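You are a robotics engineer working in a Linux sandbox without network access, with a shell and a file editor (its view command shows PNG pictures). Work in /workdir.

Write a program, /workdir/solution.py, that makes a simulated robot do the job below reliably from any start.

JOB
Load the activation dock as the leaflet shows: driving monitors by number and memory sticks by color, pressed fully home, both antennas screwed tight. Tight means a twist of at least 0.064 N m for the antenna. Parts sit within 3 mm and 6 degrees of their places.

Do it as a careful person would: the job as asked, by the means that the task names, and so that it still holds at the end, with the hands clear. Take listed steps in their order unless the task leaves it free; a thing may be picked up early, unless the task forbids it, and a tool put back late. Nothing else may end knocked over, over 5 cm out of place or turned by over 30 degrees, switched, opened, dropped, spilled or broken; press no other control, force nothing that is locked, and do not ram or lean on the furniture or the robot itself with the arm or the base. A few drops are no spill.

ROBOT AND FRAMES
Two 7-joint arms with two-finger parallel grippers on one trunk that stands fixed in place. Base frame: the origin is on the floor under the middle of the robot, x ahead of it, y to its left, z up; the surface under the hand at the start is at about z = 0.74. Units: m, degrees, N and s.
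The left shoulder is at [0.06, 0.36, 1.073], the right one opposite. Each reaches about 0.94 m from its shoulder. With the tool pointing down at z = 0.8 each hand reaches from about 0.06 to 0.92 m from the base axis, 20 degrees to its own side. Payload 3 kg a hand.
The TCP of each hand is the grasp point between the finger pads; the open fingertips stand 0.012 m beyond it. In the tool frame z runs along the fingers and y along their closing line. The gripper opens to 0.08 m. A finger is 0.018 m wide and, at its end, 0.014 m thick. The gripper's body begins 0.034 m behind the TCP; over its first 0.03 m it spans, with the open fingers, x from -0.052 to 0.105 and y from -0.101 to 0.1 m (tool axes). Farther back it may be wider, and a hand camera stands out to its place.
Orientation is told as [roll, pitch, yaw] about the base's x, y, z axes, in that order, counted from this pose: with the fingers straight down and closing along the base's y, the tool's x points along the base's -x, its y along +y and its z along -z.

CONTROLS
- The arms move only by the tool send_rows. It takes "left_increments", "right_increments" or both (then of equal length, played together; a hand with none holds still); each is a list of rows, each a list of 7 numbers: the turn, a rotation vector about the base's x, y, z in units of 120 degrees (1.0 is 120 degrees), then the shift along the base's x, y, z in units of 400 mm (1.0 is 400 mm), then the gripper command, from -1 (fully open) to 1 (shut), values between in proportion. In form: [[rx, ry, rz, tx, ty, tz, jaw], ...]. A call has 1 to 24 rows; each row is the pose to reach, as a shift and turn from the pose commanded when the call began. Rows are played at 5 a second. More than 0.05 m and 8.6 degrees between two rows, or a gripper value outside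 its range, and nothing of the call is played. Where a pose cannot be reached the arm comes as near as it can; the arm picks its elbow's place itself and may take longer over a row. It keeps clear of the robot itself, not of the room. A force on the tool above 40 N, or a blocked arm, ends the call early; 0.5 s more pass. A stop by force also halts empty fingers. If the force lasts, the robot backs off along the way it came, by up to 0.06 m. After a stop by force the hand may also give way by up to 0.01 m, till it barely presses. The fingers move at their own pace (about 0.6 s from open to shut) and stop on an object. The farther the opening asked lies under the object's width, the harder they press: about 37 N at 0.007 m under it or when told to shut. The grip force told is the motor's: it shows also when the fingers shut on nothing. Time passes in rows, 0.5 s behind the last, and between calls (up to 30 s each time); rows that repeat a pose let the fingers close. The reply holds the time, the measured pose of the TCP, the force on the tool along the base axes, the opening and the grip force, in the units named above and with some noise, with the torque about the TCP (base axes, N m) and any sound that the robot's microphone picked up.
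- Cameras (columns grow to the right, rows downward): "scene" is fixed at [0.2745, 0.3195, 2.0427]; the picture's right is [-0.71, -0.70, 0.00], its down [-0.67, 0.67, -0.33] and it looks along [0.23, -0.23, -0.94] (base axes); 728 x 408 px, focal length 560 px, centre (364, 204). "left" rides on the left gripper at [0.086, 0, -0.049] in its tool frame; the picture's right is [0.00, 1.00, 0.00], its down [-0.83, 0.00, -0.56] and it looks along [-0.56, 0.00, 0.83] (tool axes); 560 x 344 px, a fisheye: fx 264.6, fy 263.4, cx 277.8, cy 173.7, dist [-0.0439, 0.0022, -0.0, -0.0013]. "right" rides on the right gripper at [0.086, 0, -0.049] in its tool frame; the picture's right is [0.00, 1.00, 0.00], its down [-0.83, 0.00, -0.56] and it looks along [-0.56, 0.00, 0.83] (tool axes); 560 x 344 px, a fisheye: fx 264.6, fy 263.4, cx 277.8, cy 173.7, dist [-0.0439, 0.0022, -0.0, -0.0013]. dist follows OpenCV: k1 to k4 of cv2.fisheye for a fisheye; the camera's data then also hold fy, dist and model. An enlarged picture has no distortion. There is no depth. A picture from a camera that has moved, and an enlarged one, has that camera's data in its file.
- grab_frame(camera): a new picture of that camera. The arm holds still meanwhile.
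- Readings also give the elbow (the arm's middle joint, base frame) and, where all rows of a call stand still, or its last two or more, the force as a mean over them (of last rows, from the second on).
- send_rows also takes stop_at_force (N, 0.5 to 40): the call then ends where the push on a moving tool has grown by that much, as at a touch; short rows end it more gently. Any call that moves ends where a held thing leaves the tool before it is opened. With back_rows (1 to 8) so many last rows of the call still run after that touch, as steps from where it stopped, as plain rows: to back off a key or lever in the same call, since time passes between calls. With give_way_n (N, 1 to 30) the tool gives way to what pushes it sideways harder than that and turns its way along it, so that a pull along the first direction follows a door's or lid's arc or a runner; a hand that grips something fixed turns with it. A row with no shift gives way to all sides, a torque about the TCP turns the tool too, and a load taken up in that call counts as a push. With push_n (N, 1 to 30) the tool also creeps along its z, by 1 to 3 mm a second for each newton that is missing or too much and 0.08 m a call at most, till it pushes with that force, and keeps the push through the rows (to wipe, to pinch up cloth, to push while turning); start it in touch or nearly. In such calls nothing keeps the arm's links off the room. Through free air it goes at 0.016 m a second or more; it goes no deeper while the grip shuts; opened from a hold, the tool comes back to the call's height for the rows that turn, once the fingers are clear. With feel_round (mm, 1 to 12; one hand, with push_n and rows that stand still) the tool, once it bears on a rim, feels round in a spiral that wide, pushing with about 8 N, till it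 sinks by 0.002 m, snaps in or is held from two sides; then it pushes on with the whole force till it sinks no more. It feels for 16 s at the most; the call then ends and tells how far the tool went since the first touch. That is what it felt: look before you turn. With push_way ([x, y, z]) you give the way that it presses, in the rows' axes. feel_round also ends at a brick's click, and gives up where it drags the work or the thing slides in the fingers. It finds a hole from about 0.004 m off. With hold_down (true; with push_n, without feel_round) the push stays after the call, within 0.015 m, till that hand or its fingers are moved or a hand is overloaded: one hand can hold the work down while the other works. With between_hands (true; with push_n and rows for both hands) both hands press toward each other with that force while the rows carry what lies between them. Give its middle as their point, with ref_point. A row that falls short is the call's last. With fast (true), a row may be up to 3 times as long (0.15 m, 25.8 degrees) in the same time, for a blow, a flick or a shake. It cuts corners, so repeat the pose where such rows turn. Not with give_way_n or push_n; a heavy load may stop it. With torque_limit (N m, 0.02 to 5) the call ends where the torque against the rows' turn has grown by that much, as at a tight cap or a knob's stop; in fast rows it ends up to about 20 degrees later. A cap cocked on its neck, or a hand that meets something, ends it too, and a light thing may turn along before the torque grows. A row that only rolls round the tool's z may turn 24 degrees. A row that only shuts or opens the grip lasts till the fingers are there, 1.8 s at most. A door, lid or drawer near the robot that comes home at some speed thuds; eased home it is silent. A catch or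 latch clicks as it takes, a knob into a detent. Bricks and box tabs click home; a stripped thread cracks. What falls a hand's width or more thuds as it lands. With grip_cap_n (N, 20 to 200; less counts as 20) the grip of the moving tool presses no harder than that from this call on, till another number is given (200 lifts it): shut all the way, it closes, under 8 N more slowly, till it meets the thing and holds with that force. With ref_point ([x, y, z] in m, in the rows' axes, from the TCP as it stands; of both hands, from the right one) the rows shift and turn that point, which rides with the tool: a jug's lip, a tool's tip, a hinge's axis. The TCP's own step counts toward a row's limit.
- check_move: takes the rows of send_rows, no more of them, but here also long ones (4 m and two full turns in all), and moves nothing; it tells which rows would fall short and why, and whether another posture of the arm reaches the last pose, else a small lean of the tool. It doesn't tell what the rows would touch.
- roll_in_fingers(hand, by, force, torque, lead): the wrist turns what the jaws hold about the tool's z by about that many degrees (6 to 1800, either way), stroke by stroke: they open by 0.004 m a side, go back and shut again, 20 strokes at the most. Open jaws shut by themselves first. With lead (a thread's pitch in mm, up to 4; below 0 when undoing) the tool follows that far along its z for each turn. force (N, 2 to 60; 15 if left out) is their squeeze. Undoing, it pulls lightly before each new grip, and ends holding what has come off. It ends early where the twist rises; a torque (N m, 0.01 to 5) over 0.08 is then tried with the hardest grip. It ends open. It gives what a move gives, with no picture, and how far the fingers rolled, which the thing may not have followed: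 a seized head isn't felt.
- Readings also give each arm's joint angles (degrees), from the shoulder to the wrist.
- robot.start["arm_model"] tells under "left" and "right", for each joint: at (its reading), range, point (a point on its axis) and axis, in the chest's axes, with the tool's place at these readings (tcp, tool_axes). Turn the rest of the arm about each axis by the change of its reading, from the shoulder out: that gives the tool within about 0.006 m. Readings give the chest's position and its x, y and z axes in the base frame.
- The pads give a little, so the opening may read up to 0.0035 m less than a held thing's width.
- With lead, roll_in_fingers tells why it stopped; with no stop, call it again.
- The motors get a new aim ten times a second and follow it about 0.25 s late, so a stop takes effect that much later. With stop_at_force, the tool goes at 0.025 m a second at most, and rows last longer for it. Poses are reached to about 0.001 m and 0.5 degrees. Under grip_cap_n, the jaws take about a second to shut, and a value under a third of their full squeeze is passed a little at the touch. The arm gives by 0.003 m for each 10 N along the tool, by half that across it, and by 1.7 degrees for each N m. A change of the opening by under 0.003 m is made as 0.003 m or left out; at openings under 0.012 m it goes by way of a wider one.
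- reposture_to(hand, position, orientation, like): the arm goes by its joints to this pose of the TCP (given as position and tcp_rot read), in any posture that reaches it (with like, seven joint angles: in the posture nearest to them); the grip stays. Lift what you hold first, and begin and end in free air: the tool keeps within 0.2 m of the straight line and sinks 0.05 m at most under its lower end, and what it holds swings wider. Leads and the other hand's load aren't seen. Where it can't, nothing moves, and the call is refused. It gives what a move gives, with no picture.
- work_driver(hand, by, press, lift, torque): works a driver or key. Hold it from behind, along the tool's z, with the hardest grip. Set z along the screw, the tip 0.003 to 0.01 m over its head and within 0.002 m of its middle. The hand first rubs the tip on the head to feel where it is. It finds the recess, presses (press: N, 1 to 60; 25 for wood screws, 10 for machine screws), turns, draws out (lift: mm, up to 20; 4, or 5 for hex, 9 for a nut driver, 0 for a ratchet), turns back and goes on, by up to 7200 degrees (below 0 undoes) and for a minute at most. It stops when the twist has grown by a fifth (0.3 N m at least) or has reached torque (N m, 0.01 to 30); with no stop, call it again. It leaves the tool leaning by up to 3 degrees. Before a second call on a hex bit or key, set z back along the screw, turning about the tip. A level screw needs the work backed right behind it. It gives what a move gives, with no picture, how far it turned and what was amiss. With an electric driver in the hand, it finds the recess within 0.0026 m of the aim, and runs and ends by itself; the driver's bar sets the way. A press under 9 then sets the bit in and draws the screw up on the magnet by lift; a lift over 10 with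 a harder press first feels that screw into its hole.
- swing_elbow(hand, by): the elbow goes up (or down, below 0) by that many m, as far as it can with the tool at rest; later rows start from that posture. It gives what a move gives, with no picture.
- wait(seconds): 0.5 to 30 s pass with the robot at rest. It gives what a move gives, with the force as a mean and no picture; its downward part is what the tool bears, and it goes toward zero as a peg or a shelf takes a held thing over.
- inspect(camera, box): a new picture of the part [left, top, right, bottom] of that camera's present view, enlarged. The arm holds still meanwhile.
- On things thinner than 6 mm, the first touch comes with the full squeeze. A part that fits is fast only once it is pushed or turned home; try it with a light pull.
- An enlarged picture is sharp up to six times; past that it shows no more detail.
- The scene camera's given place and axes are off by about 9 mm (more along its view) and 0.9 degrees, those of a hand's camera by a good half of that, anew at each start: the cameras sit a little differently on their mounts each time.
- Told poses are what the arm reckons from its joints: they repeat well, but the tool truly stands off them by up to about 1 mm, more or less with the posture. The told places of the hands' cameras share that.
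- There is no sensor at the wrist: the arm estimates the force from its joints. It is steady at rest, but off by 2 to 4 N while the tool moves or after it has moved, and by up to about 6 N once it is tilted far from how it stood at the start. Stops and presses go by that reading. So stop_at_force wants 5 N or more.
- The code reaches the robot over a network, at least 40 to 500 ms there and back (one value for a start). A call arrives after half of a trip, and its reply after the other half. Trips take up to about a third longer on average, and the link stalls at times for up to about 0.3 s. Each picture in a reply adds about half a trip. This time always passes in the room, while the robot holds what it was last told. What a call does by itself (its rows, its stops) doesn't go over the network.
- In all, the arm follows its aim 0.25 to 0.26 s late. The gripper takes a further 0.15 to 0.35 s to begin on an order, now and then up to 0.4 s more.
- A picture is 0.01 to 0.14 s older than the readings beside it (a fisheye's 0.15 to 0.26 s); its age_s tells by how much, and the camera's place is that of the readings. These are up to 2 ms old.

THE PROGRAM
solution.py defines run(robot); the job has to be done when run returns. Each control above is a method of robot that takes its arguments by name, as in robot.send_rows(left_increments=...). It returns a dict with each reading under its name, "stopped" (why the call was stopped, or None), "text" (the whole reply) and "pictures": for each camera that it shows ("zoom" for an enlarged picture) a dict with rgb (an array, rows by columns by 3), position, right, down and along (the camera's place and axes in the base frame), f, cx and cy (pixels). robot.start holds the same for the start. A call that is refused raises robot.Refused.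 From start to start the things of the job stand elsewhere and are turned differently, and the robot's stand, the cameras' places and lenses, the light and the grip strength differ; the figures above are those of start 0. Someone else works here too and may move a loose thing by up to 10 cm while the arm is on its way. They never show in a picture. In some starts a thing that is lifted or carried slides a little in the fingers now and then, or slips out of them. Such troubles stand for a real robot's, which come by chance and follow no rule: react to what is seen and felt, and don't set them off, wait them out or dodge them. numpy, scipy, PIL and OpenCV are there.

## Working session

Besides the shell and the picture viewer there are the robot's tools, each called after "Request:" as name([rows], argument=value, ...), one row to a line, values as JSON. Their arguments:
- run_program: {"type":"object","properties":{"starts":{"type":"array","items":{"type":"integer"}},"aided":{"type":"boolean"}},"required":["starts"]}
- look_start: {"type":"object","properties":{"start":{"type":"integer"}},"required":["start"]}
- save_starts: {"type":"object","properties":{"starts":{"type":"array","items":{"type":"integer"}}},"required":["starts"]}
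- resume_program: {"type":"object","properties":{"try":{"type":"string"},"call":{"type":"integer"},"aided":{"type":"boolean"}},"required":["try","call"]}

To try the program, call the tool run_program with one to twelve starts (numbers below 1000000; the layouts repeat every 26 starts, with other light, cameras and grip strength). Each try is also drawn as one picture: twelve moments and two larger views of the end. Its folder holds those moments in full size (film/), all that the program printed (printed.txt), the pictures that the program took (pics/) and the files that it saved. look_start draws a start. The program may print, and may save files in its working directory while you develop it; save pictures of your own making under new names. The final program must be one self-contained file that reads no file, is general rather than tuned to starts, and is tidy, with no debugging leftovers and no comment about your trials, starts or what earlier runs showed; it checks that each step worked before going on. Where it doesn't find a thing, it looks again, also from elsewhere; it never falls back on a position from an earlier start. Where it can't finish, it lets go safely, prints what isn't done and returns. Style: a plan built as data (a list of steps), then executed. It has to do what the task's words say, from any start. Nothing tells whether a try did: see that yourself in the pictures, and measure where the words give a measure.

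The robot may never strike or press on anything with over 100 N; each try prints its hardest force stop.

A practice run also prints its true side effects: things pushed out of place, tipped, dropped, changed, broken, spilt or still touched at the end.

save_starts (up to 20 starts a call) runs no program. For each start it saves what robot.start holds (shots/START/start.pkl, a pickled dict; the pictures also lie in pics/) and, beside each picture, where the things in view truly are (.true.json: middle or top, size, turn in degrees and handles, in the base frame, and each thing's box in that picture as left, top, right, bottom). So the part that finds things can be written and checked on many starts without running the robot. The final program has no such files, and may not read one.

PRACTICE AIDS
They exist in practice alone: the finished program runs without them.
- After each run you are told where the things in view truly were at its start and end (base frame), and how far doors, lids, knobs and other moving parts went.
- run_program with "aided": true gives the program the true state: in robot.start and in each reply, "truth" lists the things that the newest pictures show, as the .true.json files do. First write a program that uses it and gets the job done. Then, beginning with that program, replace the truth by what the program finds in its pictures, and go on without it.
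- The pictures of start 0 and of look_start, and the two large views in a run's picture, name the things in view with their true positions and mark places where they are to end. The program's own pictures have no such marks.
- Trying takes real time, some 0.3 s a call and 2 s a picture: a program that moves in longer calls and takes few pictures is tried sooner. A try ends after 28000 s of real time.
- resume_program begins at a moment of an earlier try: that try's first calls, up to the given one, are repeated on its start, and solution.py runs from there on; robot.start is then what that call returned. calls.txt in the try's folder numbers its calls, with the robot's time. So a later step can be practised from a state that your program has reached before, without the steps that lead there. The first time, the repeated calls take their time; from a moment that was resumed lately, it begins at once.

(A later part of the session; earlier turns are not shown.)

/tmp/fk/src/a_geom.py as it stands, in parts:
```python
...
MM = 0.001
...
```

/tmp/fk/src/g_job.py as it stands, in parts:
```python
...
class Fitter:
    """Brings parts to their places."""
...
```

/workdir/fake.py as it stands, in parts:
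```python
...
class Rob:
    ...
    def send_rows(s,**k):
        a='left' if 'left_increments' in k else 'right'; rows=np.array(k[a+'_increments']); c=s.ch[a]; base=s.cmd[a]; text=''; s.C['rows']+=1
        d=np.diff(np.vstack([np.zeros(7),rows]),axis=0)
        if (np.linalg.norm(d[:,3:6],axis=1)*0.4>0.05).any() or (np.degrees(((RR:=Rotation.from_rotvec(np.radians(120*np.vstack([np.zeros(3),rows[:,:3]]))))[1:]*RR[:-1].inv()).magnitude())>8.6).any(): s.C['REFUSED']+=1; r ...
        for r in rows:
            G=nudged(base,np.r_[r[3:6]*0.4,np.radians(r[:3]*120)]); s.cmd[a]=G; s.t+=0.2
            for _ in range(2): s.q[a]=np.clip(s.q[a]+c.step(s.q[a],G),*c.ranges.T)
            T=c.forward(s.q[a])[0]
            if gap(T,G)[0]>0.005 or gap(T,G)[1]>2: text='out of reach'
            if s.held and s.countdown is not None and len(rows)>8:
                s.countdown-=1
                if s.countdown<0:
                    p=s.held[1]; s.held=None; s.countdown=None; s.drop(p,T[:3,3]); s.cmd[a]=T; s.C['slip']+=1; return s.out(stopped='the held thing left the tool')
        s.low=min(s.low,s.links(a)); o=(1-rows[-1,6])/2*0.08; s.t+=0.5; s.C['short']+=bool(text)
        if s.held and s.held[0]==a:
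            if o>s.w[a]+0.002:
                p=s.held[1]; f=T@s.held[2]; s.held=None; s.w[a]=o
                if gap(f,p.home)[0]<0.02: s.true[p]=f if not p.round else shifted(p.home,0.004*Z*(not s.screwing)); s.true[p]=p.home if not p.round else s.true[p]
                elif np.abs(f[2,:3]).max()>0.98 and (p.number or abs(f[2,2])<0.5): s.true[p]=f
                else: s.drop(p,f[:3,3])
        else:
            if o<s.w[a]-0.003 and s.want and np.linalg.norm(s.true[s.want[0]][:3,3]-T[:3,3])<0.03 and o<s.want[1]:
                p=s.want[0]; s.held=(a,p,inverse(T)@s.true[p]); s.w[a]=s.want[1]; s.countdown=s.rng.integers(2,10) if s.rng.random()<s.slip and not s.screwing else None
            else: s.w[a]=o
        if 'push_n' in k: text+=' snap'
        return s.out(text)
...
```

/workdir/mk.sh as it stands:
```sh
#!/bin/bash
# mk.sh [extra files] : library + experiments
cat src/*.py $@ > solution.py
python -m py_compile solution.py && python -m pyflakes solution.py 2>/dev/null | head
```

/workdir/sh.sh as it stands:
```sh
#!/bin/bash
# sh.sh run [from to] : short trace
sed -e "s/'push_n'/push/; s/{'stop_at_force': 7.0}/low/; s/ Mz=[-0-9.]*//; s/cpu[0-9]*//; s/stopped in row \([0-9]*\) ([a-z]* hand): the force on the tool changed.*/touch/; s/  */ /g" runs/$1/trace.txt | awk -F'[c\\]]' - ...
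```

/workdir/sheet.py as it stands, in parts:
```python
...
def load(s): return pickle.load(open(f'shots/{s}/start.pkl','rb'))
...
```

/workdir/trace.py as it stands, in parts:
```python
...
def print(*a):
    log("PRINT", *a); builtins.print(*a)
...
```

```bash
cd /workdir; python - <<'E'
import json,glob
for f in sorted(glob.glob('shots/23/*.true.json'))[:3]:
    d=json.load(open(f)); T=d if isinstance(d,list) else d.get('things',d)
    for t in T:
        if not any(k in t['name'] for k in('monitor','stick','antenna')): print(f[-20:],{k:v for k,v in t.items() if k not in('box',)})
E
ls runs/024_start75/film | head -30; W=200 ./sh.sh 024_start75 680 845 | grep -v "hop\|ease"
```

```text
00_0s.png
01_42s.png
02_127s.png
03_217s.png
04_338s.png
05_524s.png
06_800s.png
07_994s.png
08_1276s.png
09_1587s.png
10_1953s.png
11_2363s.png
[1323 c683] examine left antenna l a=0.86 [776.5 173.8 808. ] err=[0.5 0.8 1. ] tilt=0.0/0 misfit=[0.6 1. 0. ] 
[1336 c688] examine right antenna r a=0.86 [ 802. -241.7 778.1] err=[1. 1.3 0.1] tilt=0.0/0 misfit=[161.9 -28.9 0. ] 
[1336 c688] choose r c=0.5 w=13/27 pick=[-55.1 -8. ] place=[-10. -8.] goal=[776.8 -81.8 807. ] at=[-0. 0. 2.] 
[1351 c696] r low p=[ 801.9 -242.1 779.8] ang=[-55. -8.2 -0.1] F=[0.7 2.1 2.2] w=26.7 
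[1354 c699] r {} p=[ 796.9 -207. 841.6] ang=[-45.2 -8.3 -0.4] F=[ 0.8 0.5 -0.3] w=10.9 stopped in row 4 (right hand): the held thing left the tool; the comma 
[1354 c699] PRINT a part slipped out of the right hand
[1405 c729] survey fix4 monitor 2:[636, 29, 766]l64 ple stick:[550, 126, 750]l90 t antenna:[658, 9, 761]l129 
[1430 c733] PRINT the right antenna is not where it was
[1482 c763] survey fix4 monitor 2:[636, 29, 766]l64 ple stick:[550, 126, 750]l90 t antenna:[596, 286, 755]l51 
[1514 c768] PRINT the right antenna is not where it was
[1565 c797] survey fix4 monitor 2:[636, 29, 766]l64 ple stick:[550, 126, 750]l90 t antenna:[596, 286, 755]l51 
[1591 c803] examine right antenna l a=0.45 [599. 282.9 761.4] err=[-177. 109.9 -45.6] tilt=90.0/0 misfit=[405.8 -45.6 90. ] 
[1591 c803] PRINT there is no way to take the right antenna
[1602 c809] examine monitor 1 l a=0.79 [766.5 115.8 783.2] err=[0.5 0.8 1.2] tilt=0.0/1 misfit=[0.5 1.2 0.1] 
[1611 c813] examine monitor 2 l a=0.77 [635.5 28.9 766.7] err=[0.5 0.9 1.7] tilt=63.2/64 misfit=[132.5 -15.3 142.8] 
[1611 c813] choose r c=8.4 w=40/72 pick=[177. 44.] place=[30. 1.] goal=[543.8 -33.8 752. ] at=[0. 3. 0.] 
[1636 c824] r low p=[633.8 28.7 769.6] ang=[176.8 44. -0.1] F=[1.5 1.3 1.5] w=71.9 
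[1647 c829] r low p=[544.8 -33.8 759.3] ang=[30. 0.9 0.2] F=[ 0.9 -0.6 0.9] w=39.9 touch
[1660 c838] examine monitor 2 r a=0.83 [547.4 -32.3 752. ] err=[0.4 1.7 0. ] tilt=90.0/90 misfit=[233. -30. 138.6] 
[1660 c838] choose r c=4.8 w=46/60 pick=[120.1 -32. ] place=[120. 58.] goal=[563.8 6.2 760. ] at=[-0. 12. 14.5] 
[1670 c845] r low p=[554.7 -43.4 763.8] ang=[120. -32.4 0.4] F=[1.3 0. 1.3] w=59.7 
```

View /workdir/runs/024_start75/film.png

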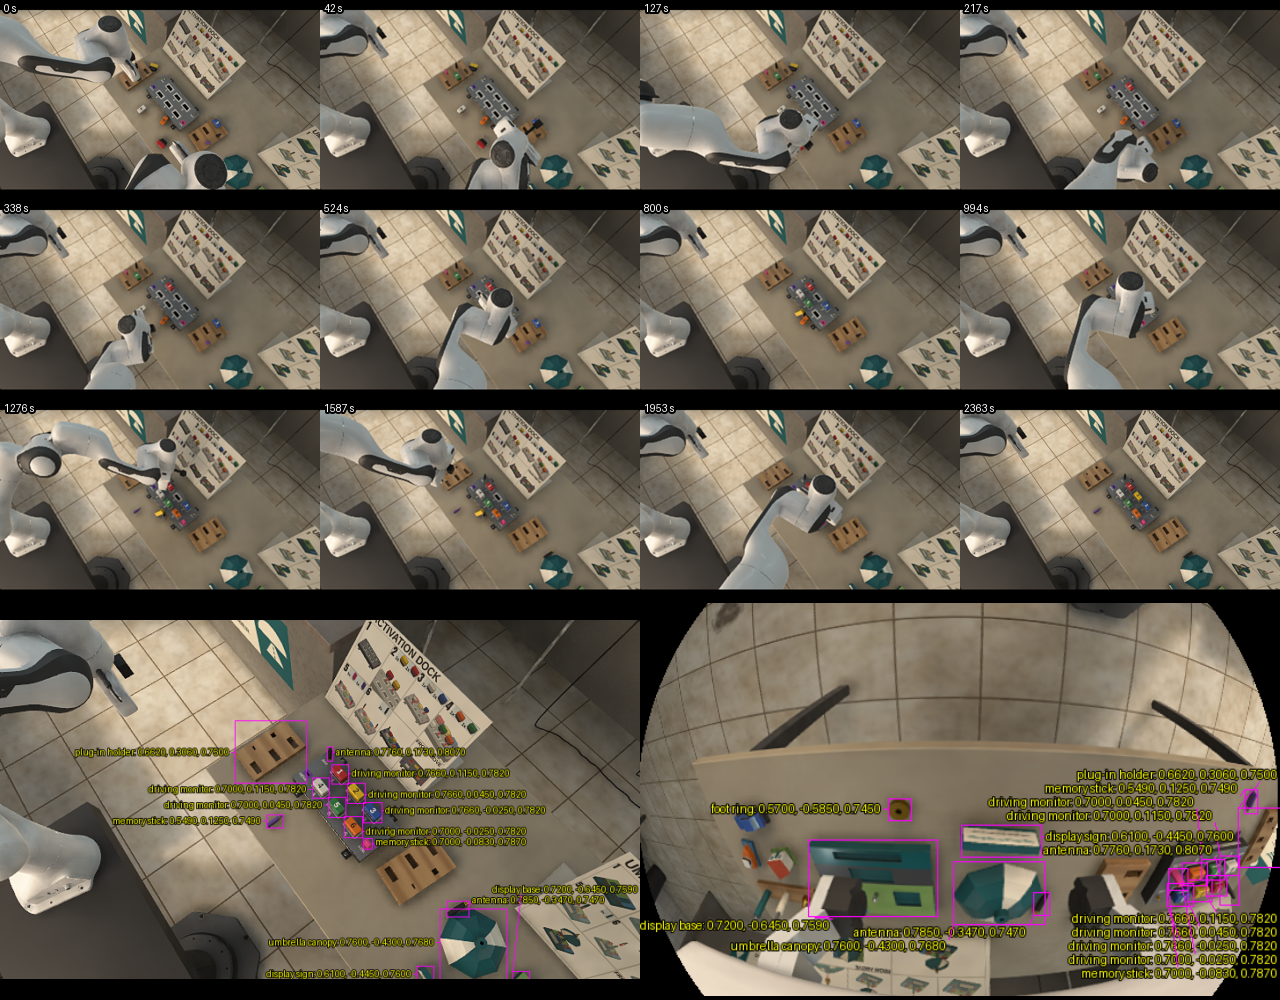

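```bash
cd /workdir; for b in $(ls runs | cut -d_ -f1 | uniq); do n=$(ls -d runs/${b}_* | wc -l); f=$(ls runs/${b}_*/trace.txt 2>/dev/null); [ -n "$f" ] && echo $b n=$n picks=$(cat $f | grep -c " choose ") left=$(cat $f | grep -c "left the tool") $(cat $f | grep "grip a" | grep -o " w=2[0-9.]*" | sort | uniq -c | sort -rn | head -2); done; grep -n "SQUEEZE\|gentle" lib0.py body.py t*.py 2>/dev/null | head -5; grep -h -B2 "left the tool" runs/024*/trace.txt | grep -v "^--" | sed -e "s/'push_n'/push/; s/{'stop_at_force': 7.0}/low/; s/ Mz=[-0-9.]*//; s/ F=\[[^]]*\]//; s/  */ /g" | grep -v choose | cut -c1-120
```

```text
018 n=2 picks=18 left=4 7 w=24.0
019 n=1 picks=0 left=0
020 n=1 picks=1 left=2
021 n=1 picks=3 left=0
022 n=12 picks=220 left=12 50 w=24.0 10 w=24.1
023 n=6 picks=0 left=0
024 n=12 picks=210 left=12 31 w=24.0 13 w=24.1
[667 c380] hop l p=[ 419.5 500.2 1019.8] ang=[ 0.1 -0.2 -0. ] w=80.1 dq [ 1. -0. -1. 0. -0. -0. 0.]
[678 c388] r low p=[ 598. -276.3 776.2] ang=[82. -0.4 -0.2] w=38.2 
[682 c391] r {} p=[ 625. -234.1 824.6] ang=[84.3 0. 0.2] w=21.1 stopped in row 4 (right hand): the held thing left the t
[330 c157] l low p=[614.5 81.4 777.5] ang=[-30.5 24.4 -0.2] w=59.6 
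[336 c160] l {} p=[709. 63.2 839.8] ang=[-101.8 24. 0.2] w=43.9 stopped in row 12 (left hand): the held thing left the t
[633 c302] r low p=[614.7 46.8 777.6] ang=[59.9 16.3 0.1] w=60.0 
[641 c305] r {} p=[811.8 -26.8 834.7] ang=[179.8 15.8 -0.3] w=43.9 stopped in row 20 (right hand): the held thing left t
[148 c64] hop l p=[443.1 -97.2 900.4] ang=[-30. 0. 0.2] w=80.1 dq [-1. -0. 1. 0. -1. 0. 0.]
[157 c71] l low p=[443.2 -97.5 769.2] ang=[-30.2 0. 0. ] w=38.3 
[162 c74] l {} p=[460.6 -81.4 825.1] ang=[-34.7 -0.1 0.1] w=21.1 stopped in row 3 (left hand): the held thing left the t
[358 c161] l low p=[443.7 -14.9 768.8] ang=[30.2 -0.1 0.2] w=37.6 
[365 c164] l {} p=[667.5 113.2 825.4] ang=[-90.1 0.1 -0.2] w=20.9 stopped in row 18 (left hand): the held thing left the
[1078 c537] l {} p=[600.6 -83.5 815.4] ang=[-90.3 -9.3 1.6] w=8.4 
[1078 c537] ease rest=[-1.1 -4.2 20.1] p=[600.6 -83.5 815.4] ang=[-90.3 -9.3 1.6] w=8.4 cpu0
[1081 c539] l {} p=[599.9 -81.8 837.2] ang=[-90.1 -7.5 -0.4] w=3.5 stopped in row 3 (left hand): the held thing left the
[132 c64] hop l p=[541.4 12.1 900. ] ang=[-30.4 -0.1 0. ] w=79.8 dq [-1. 0. 1. -0. -0. -0. 0.]
[139 c71] l low p=[540.7 12.1 768.8] ang=[-30.5 0. 0. ] w=37.7 
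[145 c74] l {} p=[765.8 165.3 823.7] ang=[-89.9 0.2 -0.1] w=21.0 stopped in row 12 (left hand): the held thing left the 
[667 c315] r low p=[ 681.6 -237.8 776.6] ang=[84.6 -0.2 0.3] w=38.2 
[672 c318] r {} p=[ 676.8 -215. 824.4] ang=[85.4 -0.4 0. ] w=21.1 stopped in row 3 (right hand): the held thing left the
[354 c189] l low p=[524.1 -21.8 777.3] ang=[-18.4 7.8 -0.1] w=60.1 
[359 c192] l {} p=[606.9 2.6 839.5] ang=[-74.2 7.9 -0.2] w=42.6 stopped in row 9 (left hand): the held thing left the to
[677 c373] l low p=[662.8 284.4 777.6] ang=[-89.6 -0. -0.3] w=38.3 
[681 c376] l {} p=[663.9 279.3 854.6] ang=[-89.6 0.2 -0.2] w=21.1 stopped in row 4 (left hand): the held thing left the 
[1351 c696] r low p=[ 801.9 -242.1 779.8] ang=[-55. -8.2 -0.1] w=26.7 
[1354 c699] r {} p=[ 796.9 -207. 841.6] ang=[-45.2 -8.3 -0.4] w=10.9 stopped in row 4 (right hand): the held thing left 
[1670 c845] r low p=[554.7 -43.4 763.8] ang=[120. -32.4 0.4] w=59.7 
[1677 c848] r {} p=[558. 17.1 804.2] ang=[119.7 58.4 -0.6] w=42.9 stopped in row 17 (right hand): the held thing left th
```

```bash
cd /workdir; cat > body.py <<'E'
SQUEEZE = 9 * MM
_plan = make_plan
_install = Fitter.install
def inst(self, part):
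    if part.number in (1, 2) and part not in self.bench.done and self.bench.readings["time_s"] < 330: _install(self, part)
Fitter.install = inst
E
./mk.sh trace.py body.py
```

```text
(no output)
```

Request:
run_program(starts=[58,61], aided=true)

```text
start 58: the program ran to its end; ended at 291 s after 148 calls; force stops 0; side effects: none; picture: runs/025_start58/film.png
truly, at the start (base frame, m): driving monitor middle [0.471, -0.105, 0.752], turned -76.0 degrees; driving monitor middle [0.797, 0.201, 0.752], turned -143.0 degrees; driving monitor middle [0.677, -0.126, 0.76], turned 0.0 degrees; driving monitor middle [0.501, 0.097, 0.752], turned 164.0 degrees; driving monitor middle [0.606, 0.275, 0.768], turned -96.0 degrees; driving monitor middle [0.607, -0.213, 0.768], turned -95.0 degrees; memory stick middle [0.567, -0.265, 0.773], turned -95.0 degrees; memory stick middle [0.577, 0.334, 0.773], turned -96.0 degrees; antenna middle [0.637, -0.27, 0.778], turned -95.0 degrees; antenna middle [0.647, 0.326, 0.778], turned -96.0 degrees; plug-in holder middle [0.609, 0.297, 0.75], turned -96.0 degrees; plug-in holder middle [0.605, -0.235, 0.75], turned -95.0 degrees; display sign middle [0.51, -0.445, 0.76], turned -96.0 degrees; umbrella canopy middle [0.66, -0.43, 0.768], turned -90.0 degrees
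truly, at the end (base frame, m): driving monitor middle [0.666, 0.115, 0.782], turned -90.0 degrees; driving monitor middle [0.666, 0.045, 0.782], turned -90.0 degrees; driving monitor middle [0.677, -0.126, 0.76], turned 0.0 degrees; driving monitor middle [0.501, 0.097, 0.752], turned 164.0 degrees; driving monitor middle [0.606, 0.275, 0.768], turned -96.0 degrees; driving monitor middle [0.607, -0.213, 0.768], turned -95.0 degrees; memory stick middle [0.567, -0.265, 0.773], turned -95.0 degrees; memory stick middle [0.577, 0.334, 0.773], turned -96.0 degrees; antenna middle [0.637, -0.27, 0.778], turned -95.0 degrees; antenna middle [0.647, 0.326, 0.778], turned -96.0 degrees; display sign middle [0.51, -0.445, 0.76], turned -96.0 degrees; foot ring middle [0.47, -0.585, 0.745], turned -90.0 degrees; umbrella canopy middle [0.66, -0.43, 0.768], turned -90.0 degrees; display base middle [0.62, -0.645, 0.759], turned -90.0 degrees; plug-in holder middle [0.609, 0.297, 0.75], turned -96.0 degrees; plug-in holder middle [0.605, -0.235, 0.75], turned -95.0 degrees
Not done: monitor 3, monitor 4, monitor 5, monitor 6, purple stick, pink stick, left antenna, right antenna

start 61: the program ran to its end; ended at 291 s after 153 calls; force stops 0; side effects: none; picture: runs/025_start61/film.png
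truly, at the start (base frame, m): driving monitor middle [0.549, 0.048, 0.752], turned -33.0 degrees; driving monitor middle [0.839, 0.299, 0.768], turned 82.0 degrees; driving monitor middle [0.724, -0.134, 0.768], turned -90.0 degrees; driving monitor middle [0.538, 0.152, 0.752], turned 22.0 degrees; driving monitor middle [0.774, 0.309, 0.768], turned -98.0 degrees; driving monitor middle [0.659, -0.133, 0.768], turned -91.0 degrees; memory stick middle [0.624, -0.188, 0.773], turned -91.0 degrees; memory stick middle [0.748, 0.368, 0.773], turned -98.0 degrees; antenna middle [0.694, -0.189, 0.778], turned -91.0 degrees; antenna middle [0.817, 0.358, 0.778], turned -98.0 degrees; plug-in holder middle [0.778, 0.331, 0.75], turned -98.0 degrees; plug-in holder middle [0.659, -0.155, 0.75], turned -91.0 degrees; display sign middle [0.61, -0.395, 0.76], turned -96.0 degrees; umbrella canopy middle [0.76, -0.38, 0.768], turned -90.0 degrees; foot ring middle [0.57, -0.535, 0.745], turned -90.0 degrees
truly, at the end (base frame, m): driving monitor middle [0.765, 0.165, 0.782], turned -90.0 degrees; driving monitor middle [0.766, 0.095, 0.782], turned -90.0 degrees; driving monitor middle [0.724, -0.134, 0.768], turned -90.0 degrees; driving monitor middle [0.538, 0.152, 0.752], turned 22.0 degrees; driving monitor middle [0.774, 0.309, 0.768], turned -98.0 degrees; driving monitor middle [0.659, -0.133, 0.768], turned -91.0 degrees; memory stick middle [0.624, -0.188, 0.773], turned -91.0 degrees; memory stick middle [0.748, 0.368, 0.773], turned -98.0 degrees; antenna middle [0.694, -0.189, 0.778], turned -91.0 degrees; antenna middle [0.817, 0.358, 0.778], turned -98.0 degrees; foot ring middle [0.57, -0.535, 0.745], turned -90.0 degrees; display sign middle [0.61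, -0.395, 0.76], turned -96.0 degrees; display base middle [0.72, -0.595, 0.759], turned -90.0 degrees; display car middle [0.59, -0.805, 0.755], turned -82.0 degrees; umbrella canopy middle [0.76, -0.38, 0.768], turned -90.0 degrees
Not done: monitor 3, monitor 4, monitor 5, monitor 6, purple stick, pink stick, left antenna, right antenna
```

```bash
cd /workdir; for s in 58 61; do W=190 ./sh.sh 025_start$s | grep "choose\|grip a\|low\|push"; done; W=190 ./sh.sh 024_start61 55 76
```

```text
[95 c41] choose l c=4.7 w=46/60 pick=[-165.8 52. ] place=[-120. -38.] goal=[443.6 -95.8 760. ] at=[-0. 9. 14.5] 
[114 c49] l low p=[ 457.5 -109.7 761.4] ang=[-165.8 52.1 -0.2] F=[-1.4 -0.8 -1. ] w=60.1 
[127 c55] l low p=[448. -87.9 775.5] ang=[-120.4 -38.1 0.3] F=[-2.9 1.7 3.5] w=45.3 
[141 c62] choose l c=0.2 w=24/38 pick=[-30.4 0. ] place=[-90.1 0. ] goal=[667. 113.9 782. ] at=[ 0. -0. 8.5] 
[154 c70] l low p=[441.7 -99.4 769. ] ang=[-30.7 0. 0.1] F=[-1.3 2. 0.6] w=38.1 
[161 c74] grip a=0.87 d=[-0.3 0.1 0.3] [0. 0. 0.] w=24.0 err=[ 0.9 -0.3 0.3] tilt=0.4/1 nominal err=[ 0.7 -0. 0.6] tilt=0.4/1
[166 c78] l low p=[667.1 114. 798.3] ang=[-90.4 0.4 -0.1] F=[-2.4 1.7 -2.5] w=24.0 touch
[170 c80] l {push: 15} p=[667. 114.1 796. ] ang=[-90.4 0.3 0. ] F=[-11.1 5.8 15.8] w=24.0 
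[173 c81] l {push: 22} p=[666.7 114.1 791.3] ang=[-90.4 0.2 0.3] F=[-7.2 3.7 19.4] w=24.0 ['heard: snap']
[198 c95] choose l c=5.8 w=46/60 pick=[-53.6 -24. ] place=[-120. 66.] goal=[443.8 -15.8 760. ] at=[ 0. 9. 17.5] 
[210 c102] l low p=[787.8 214.2 761.8] ang=[-53.7 -23.9 -0.2] F=[-1.9 -0.6 0.3] w=60.1 
[220 c106] l low p=[439.6 -24.3 777.2] ang=[-119.9 65.9 0.2] F=[-1.3 -0.4 0.5] w=45.3 
[235 c115] choose l c=0.4 w=24/38 pick=[149.9 0. ] place=[-90.1 -0. ] goal=[666.8 43.9 782. ] at=[-0. 0. 8.5] 
[246 c122] l low p=[444.5 -16.3 769.3] ang=[150.1 0.1 0. ] F=[0.9 1.1 0.7] w=38.3 
[254 c126] grip a=0.87 d=[-0.3 0.1 0.3] [0. 0. 0.] w=24.0 err=[ 1.1 -0.8 1.2] tilt=0.2/0 nominal err=[ 1. -0.5 1.5] tilt=0.2/0
[259 c130] l low p=[666.7 44.4 797.3] ang=[-90. 0. 0.4] F=[ 1.6 -1. -4.9] w=24.0 touch
[263 c132] l {push: 15} p=[667. 44.2 796.2] ang=[-90. 0. 0.3] F=[-10.2 4.1 16.1] w=24.0 
[266 c133] l {push: 22} p=[666.9 44.3 791.5] ang=[-90. -0.2 0.5] F=[-7.6 4.1 21.6] w=24.0 ['heard: snap']
[145 c69] choose l c=4.7 w=46/60 pick=[-123.1 52. ] place=[-120. -38.] goal=[542.2 14.3 760. ] at=[ 0. 9. 14.5] 
[154 c73] l low p=[540.5 36.3 761. ] ang=[-123.1 51.9 0.3] F=[-0.5 1.1 3.8] w=60.1 
[163 c77] l low p=[547. 23.2 774.1] ang=[-119.9 -38.4 -0.1] F=[ 0.6 -3.2 0.9] w=46.1 
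[177 c86] choose l c=0.2 w=24/38 pick=[-30.4 0. ] place=[-90.1 0. ] goal=[765.5 163.8 782. ] at=[-0. -0. 8.5] 
[189 c95] l low p=[542.1 15.4 768.2] ang=[-30.5 0. 0.2] F=[-2.1 0.1 -1.2] w=37.7 
[195 c99] grip a=0.87 d=[-0.3 -0. 0. ] [ 0. 0. -0.] w=23.9 err=[-0.7 -1. -0.9] tilt=0.1/0 nominal err=[-0.7 -0.7 -0.9] tilt=0.1/0
[201 c105] l low p=[765.5 164.4 799.7] ang=[-90.4 0.1 0.1] F=[-1.5 -1.3 -2.2] w=23.9 touch
[208 c106] l {push: 10, 'feel_round': 4} p=[764.7 164. 795. ] ang=[-90.1 0.1 1.9] F=[-1.9 0. -1.2] w=23.9 stopped in row 10 (left hand): it sank and bears again, or is held fro 
[211 c108] l {push: 15} p=[764.8 164. 794.9] ang=[-90.1 0.2 1.9] F=[-9.9 2.3 14.3] w=23.9 
[214 c109] l {push: 22} p=[764.9 164. 790.4] ang=[-90.1 0. 2.1] F=[-10.7 2.8 21.7] w=23.9 ['heard: snap']
[238 c123] choose l c=2.6 w=24/38 pick=[81.5 -8. ] place=[-90.1 -8. ] goal=[765.4 93.8 782. ] at=[ 0. -0. 8.5] 
[254 c131] l low p=[838.2 298.4 775.1] ang=[81.5 -7.9 -0.1] F=[-1.6 -0.1 0.5] w=38.5 
[263 c136] grip a=0.76 d=[-0.4 -0. 0.1] [-0. 0. 0.] w=23.9 err=[ 0. -0.4 -0.1] tilt=0.4/1 nominal err=[ 0. -0. 0.] tilt=0.4/1
[267 c140] l low p=[765.5 94.7 798.6] ang=[-90.6 -7.9 0.2] F=[ 0.4 -0.1 -5.3] w=23.9 touch
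[271 c142] l {push: 15} p=[765.4 94.5 790.7] ang=[-90.6 -8.2 0.3] F=[-8.1 3.9 14.8] w=23.9 ['heard: snap']
[116 c55] l low p=[546.2 21.6 774.3] ang=[-119.9 -38.1 -0.1] F=[ 1.5 -3.7 0. ] w=45.8 
[128 c62] examine monitor 1 l a=0.90 [540.9 12.4 759.7] err=[-0.1 -0.6 -0.3] tilt=0.0/0 misfit=[270.8 -22.3 59.9] 
[128 c62] choose l c=0.2 w=24/38 pick=[-30.2 0. ] place=[-90.1 -0. ] goal=[765.5 163.8 782. ] at=[0. 0. 8.5] 
[132 c64] hop l p=[541.4 12.1 900. ] ang=[-30.4 -0.1 0. ] F=[-1.4 0. -2.2] w=79.8 dq [-1. 0. 1. -0. -0. -0. 0.]
[139 c71] l low p=[540.7 12.1 768.8] ang=[-30.5 0. 0. ] F=[-0.7 -1.2 -1.5] w=37.7 
[145 c74] l {} p=[765.8 165.3 823.7] ang=[-89.9 0.2 -0.1] F=[-0.2 -1.1 -1.9] w=21.0 stopped in row 12 (left hand): the held thing left the tool; the comma 
[145 c74] PRINT a part slipped out of the left hand
```

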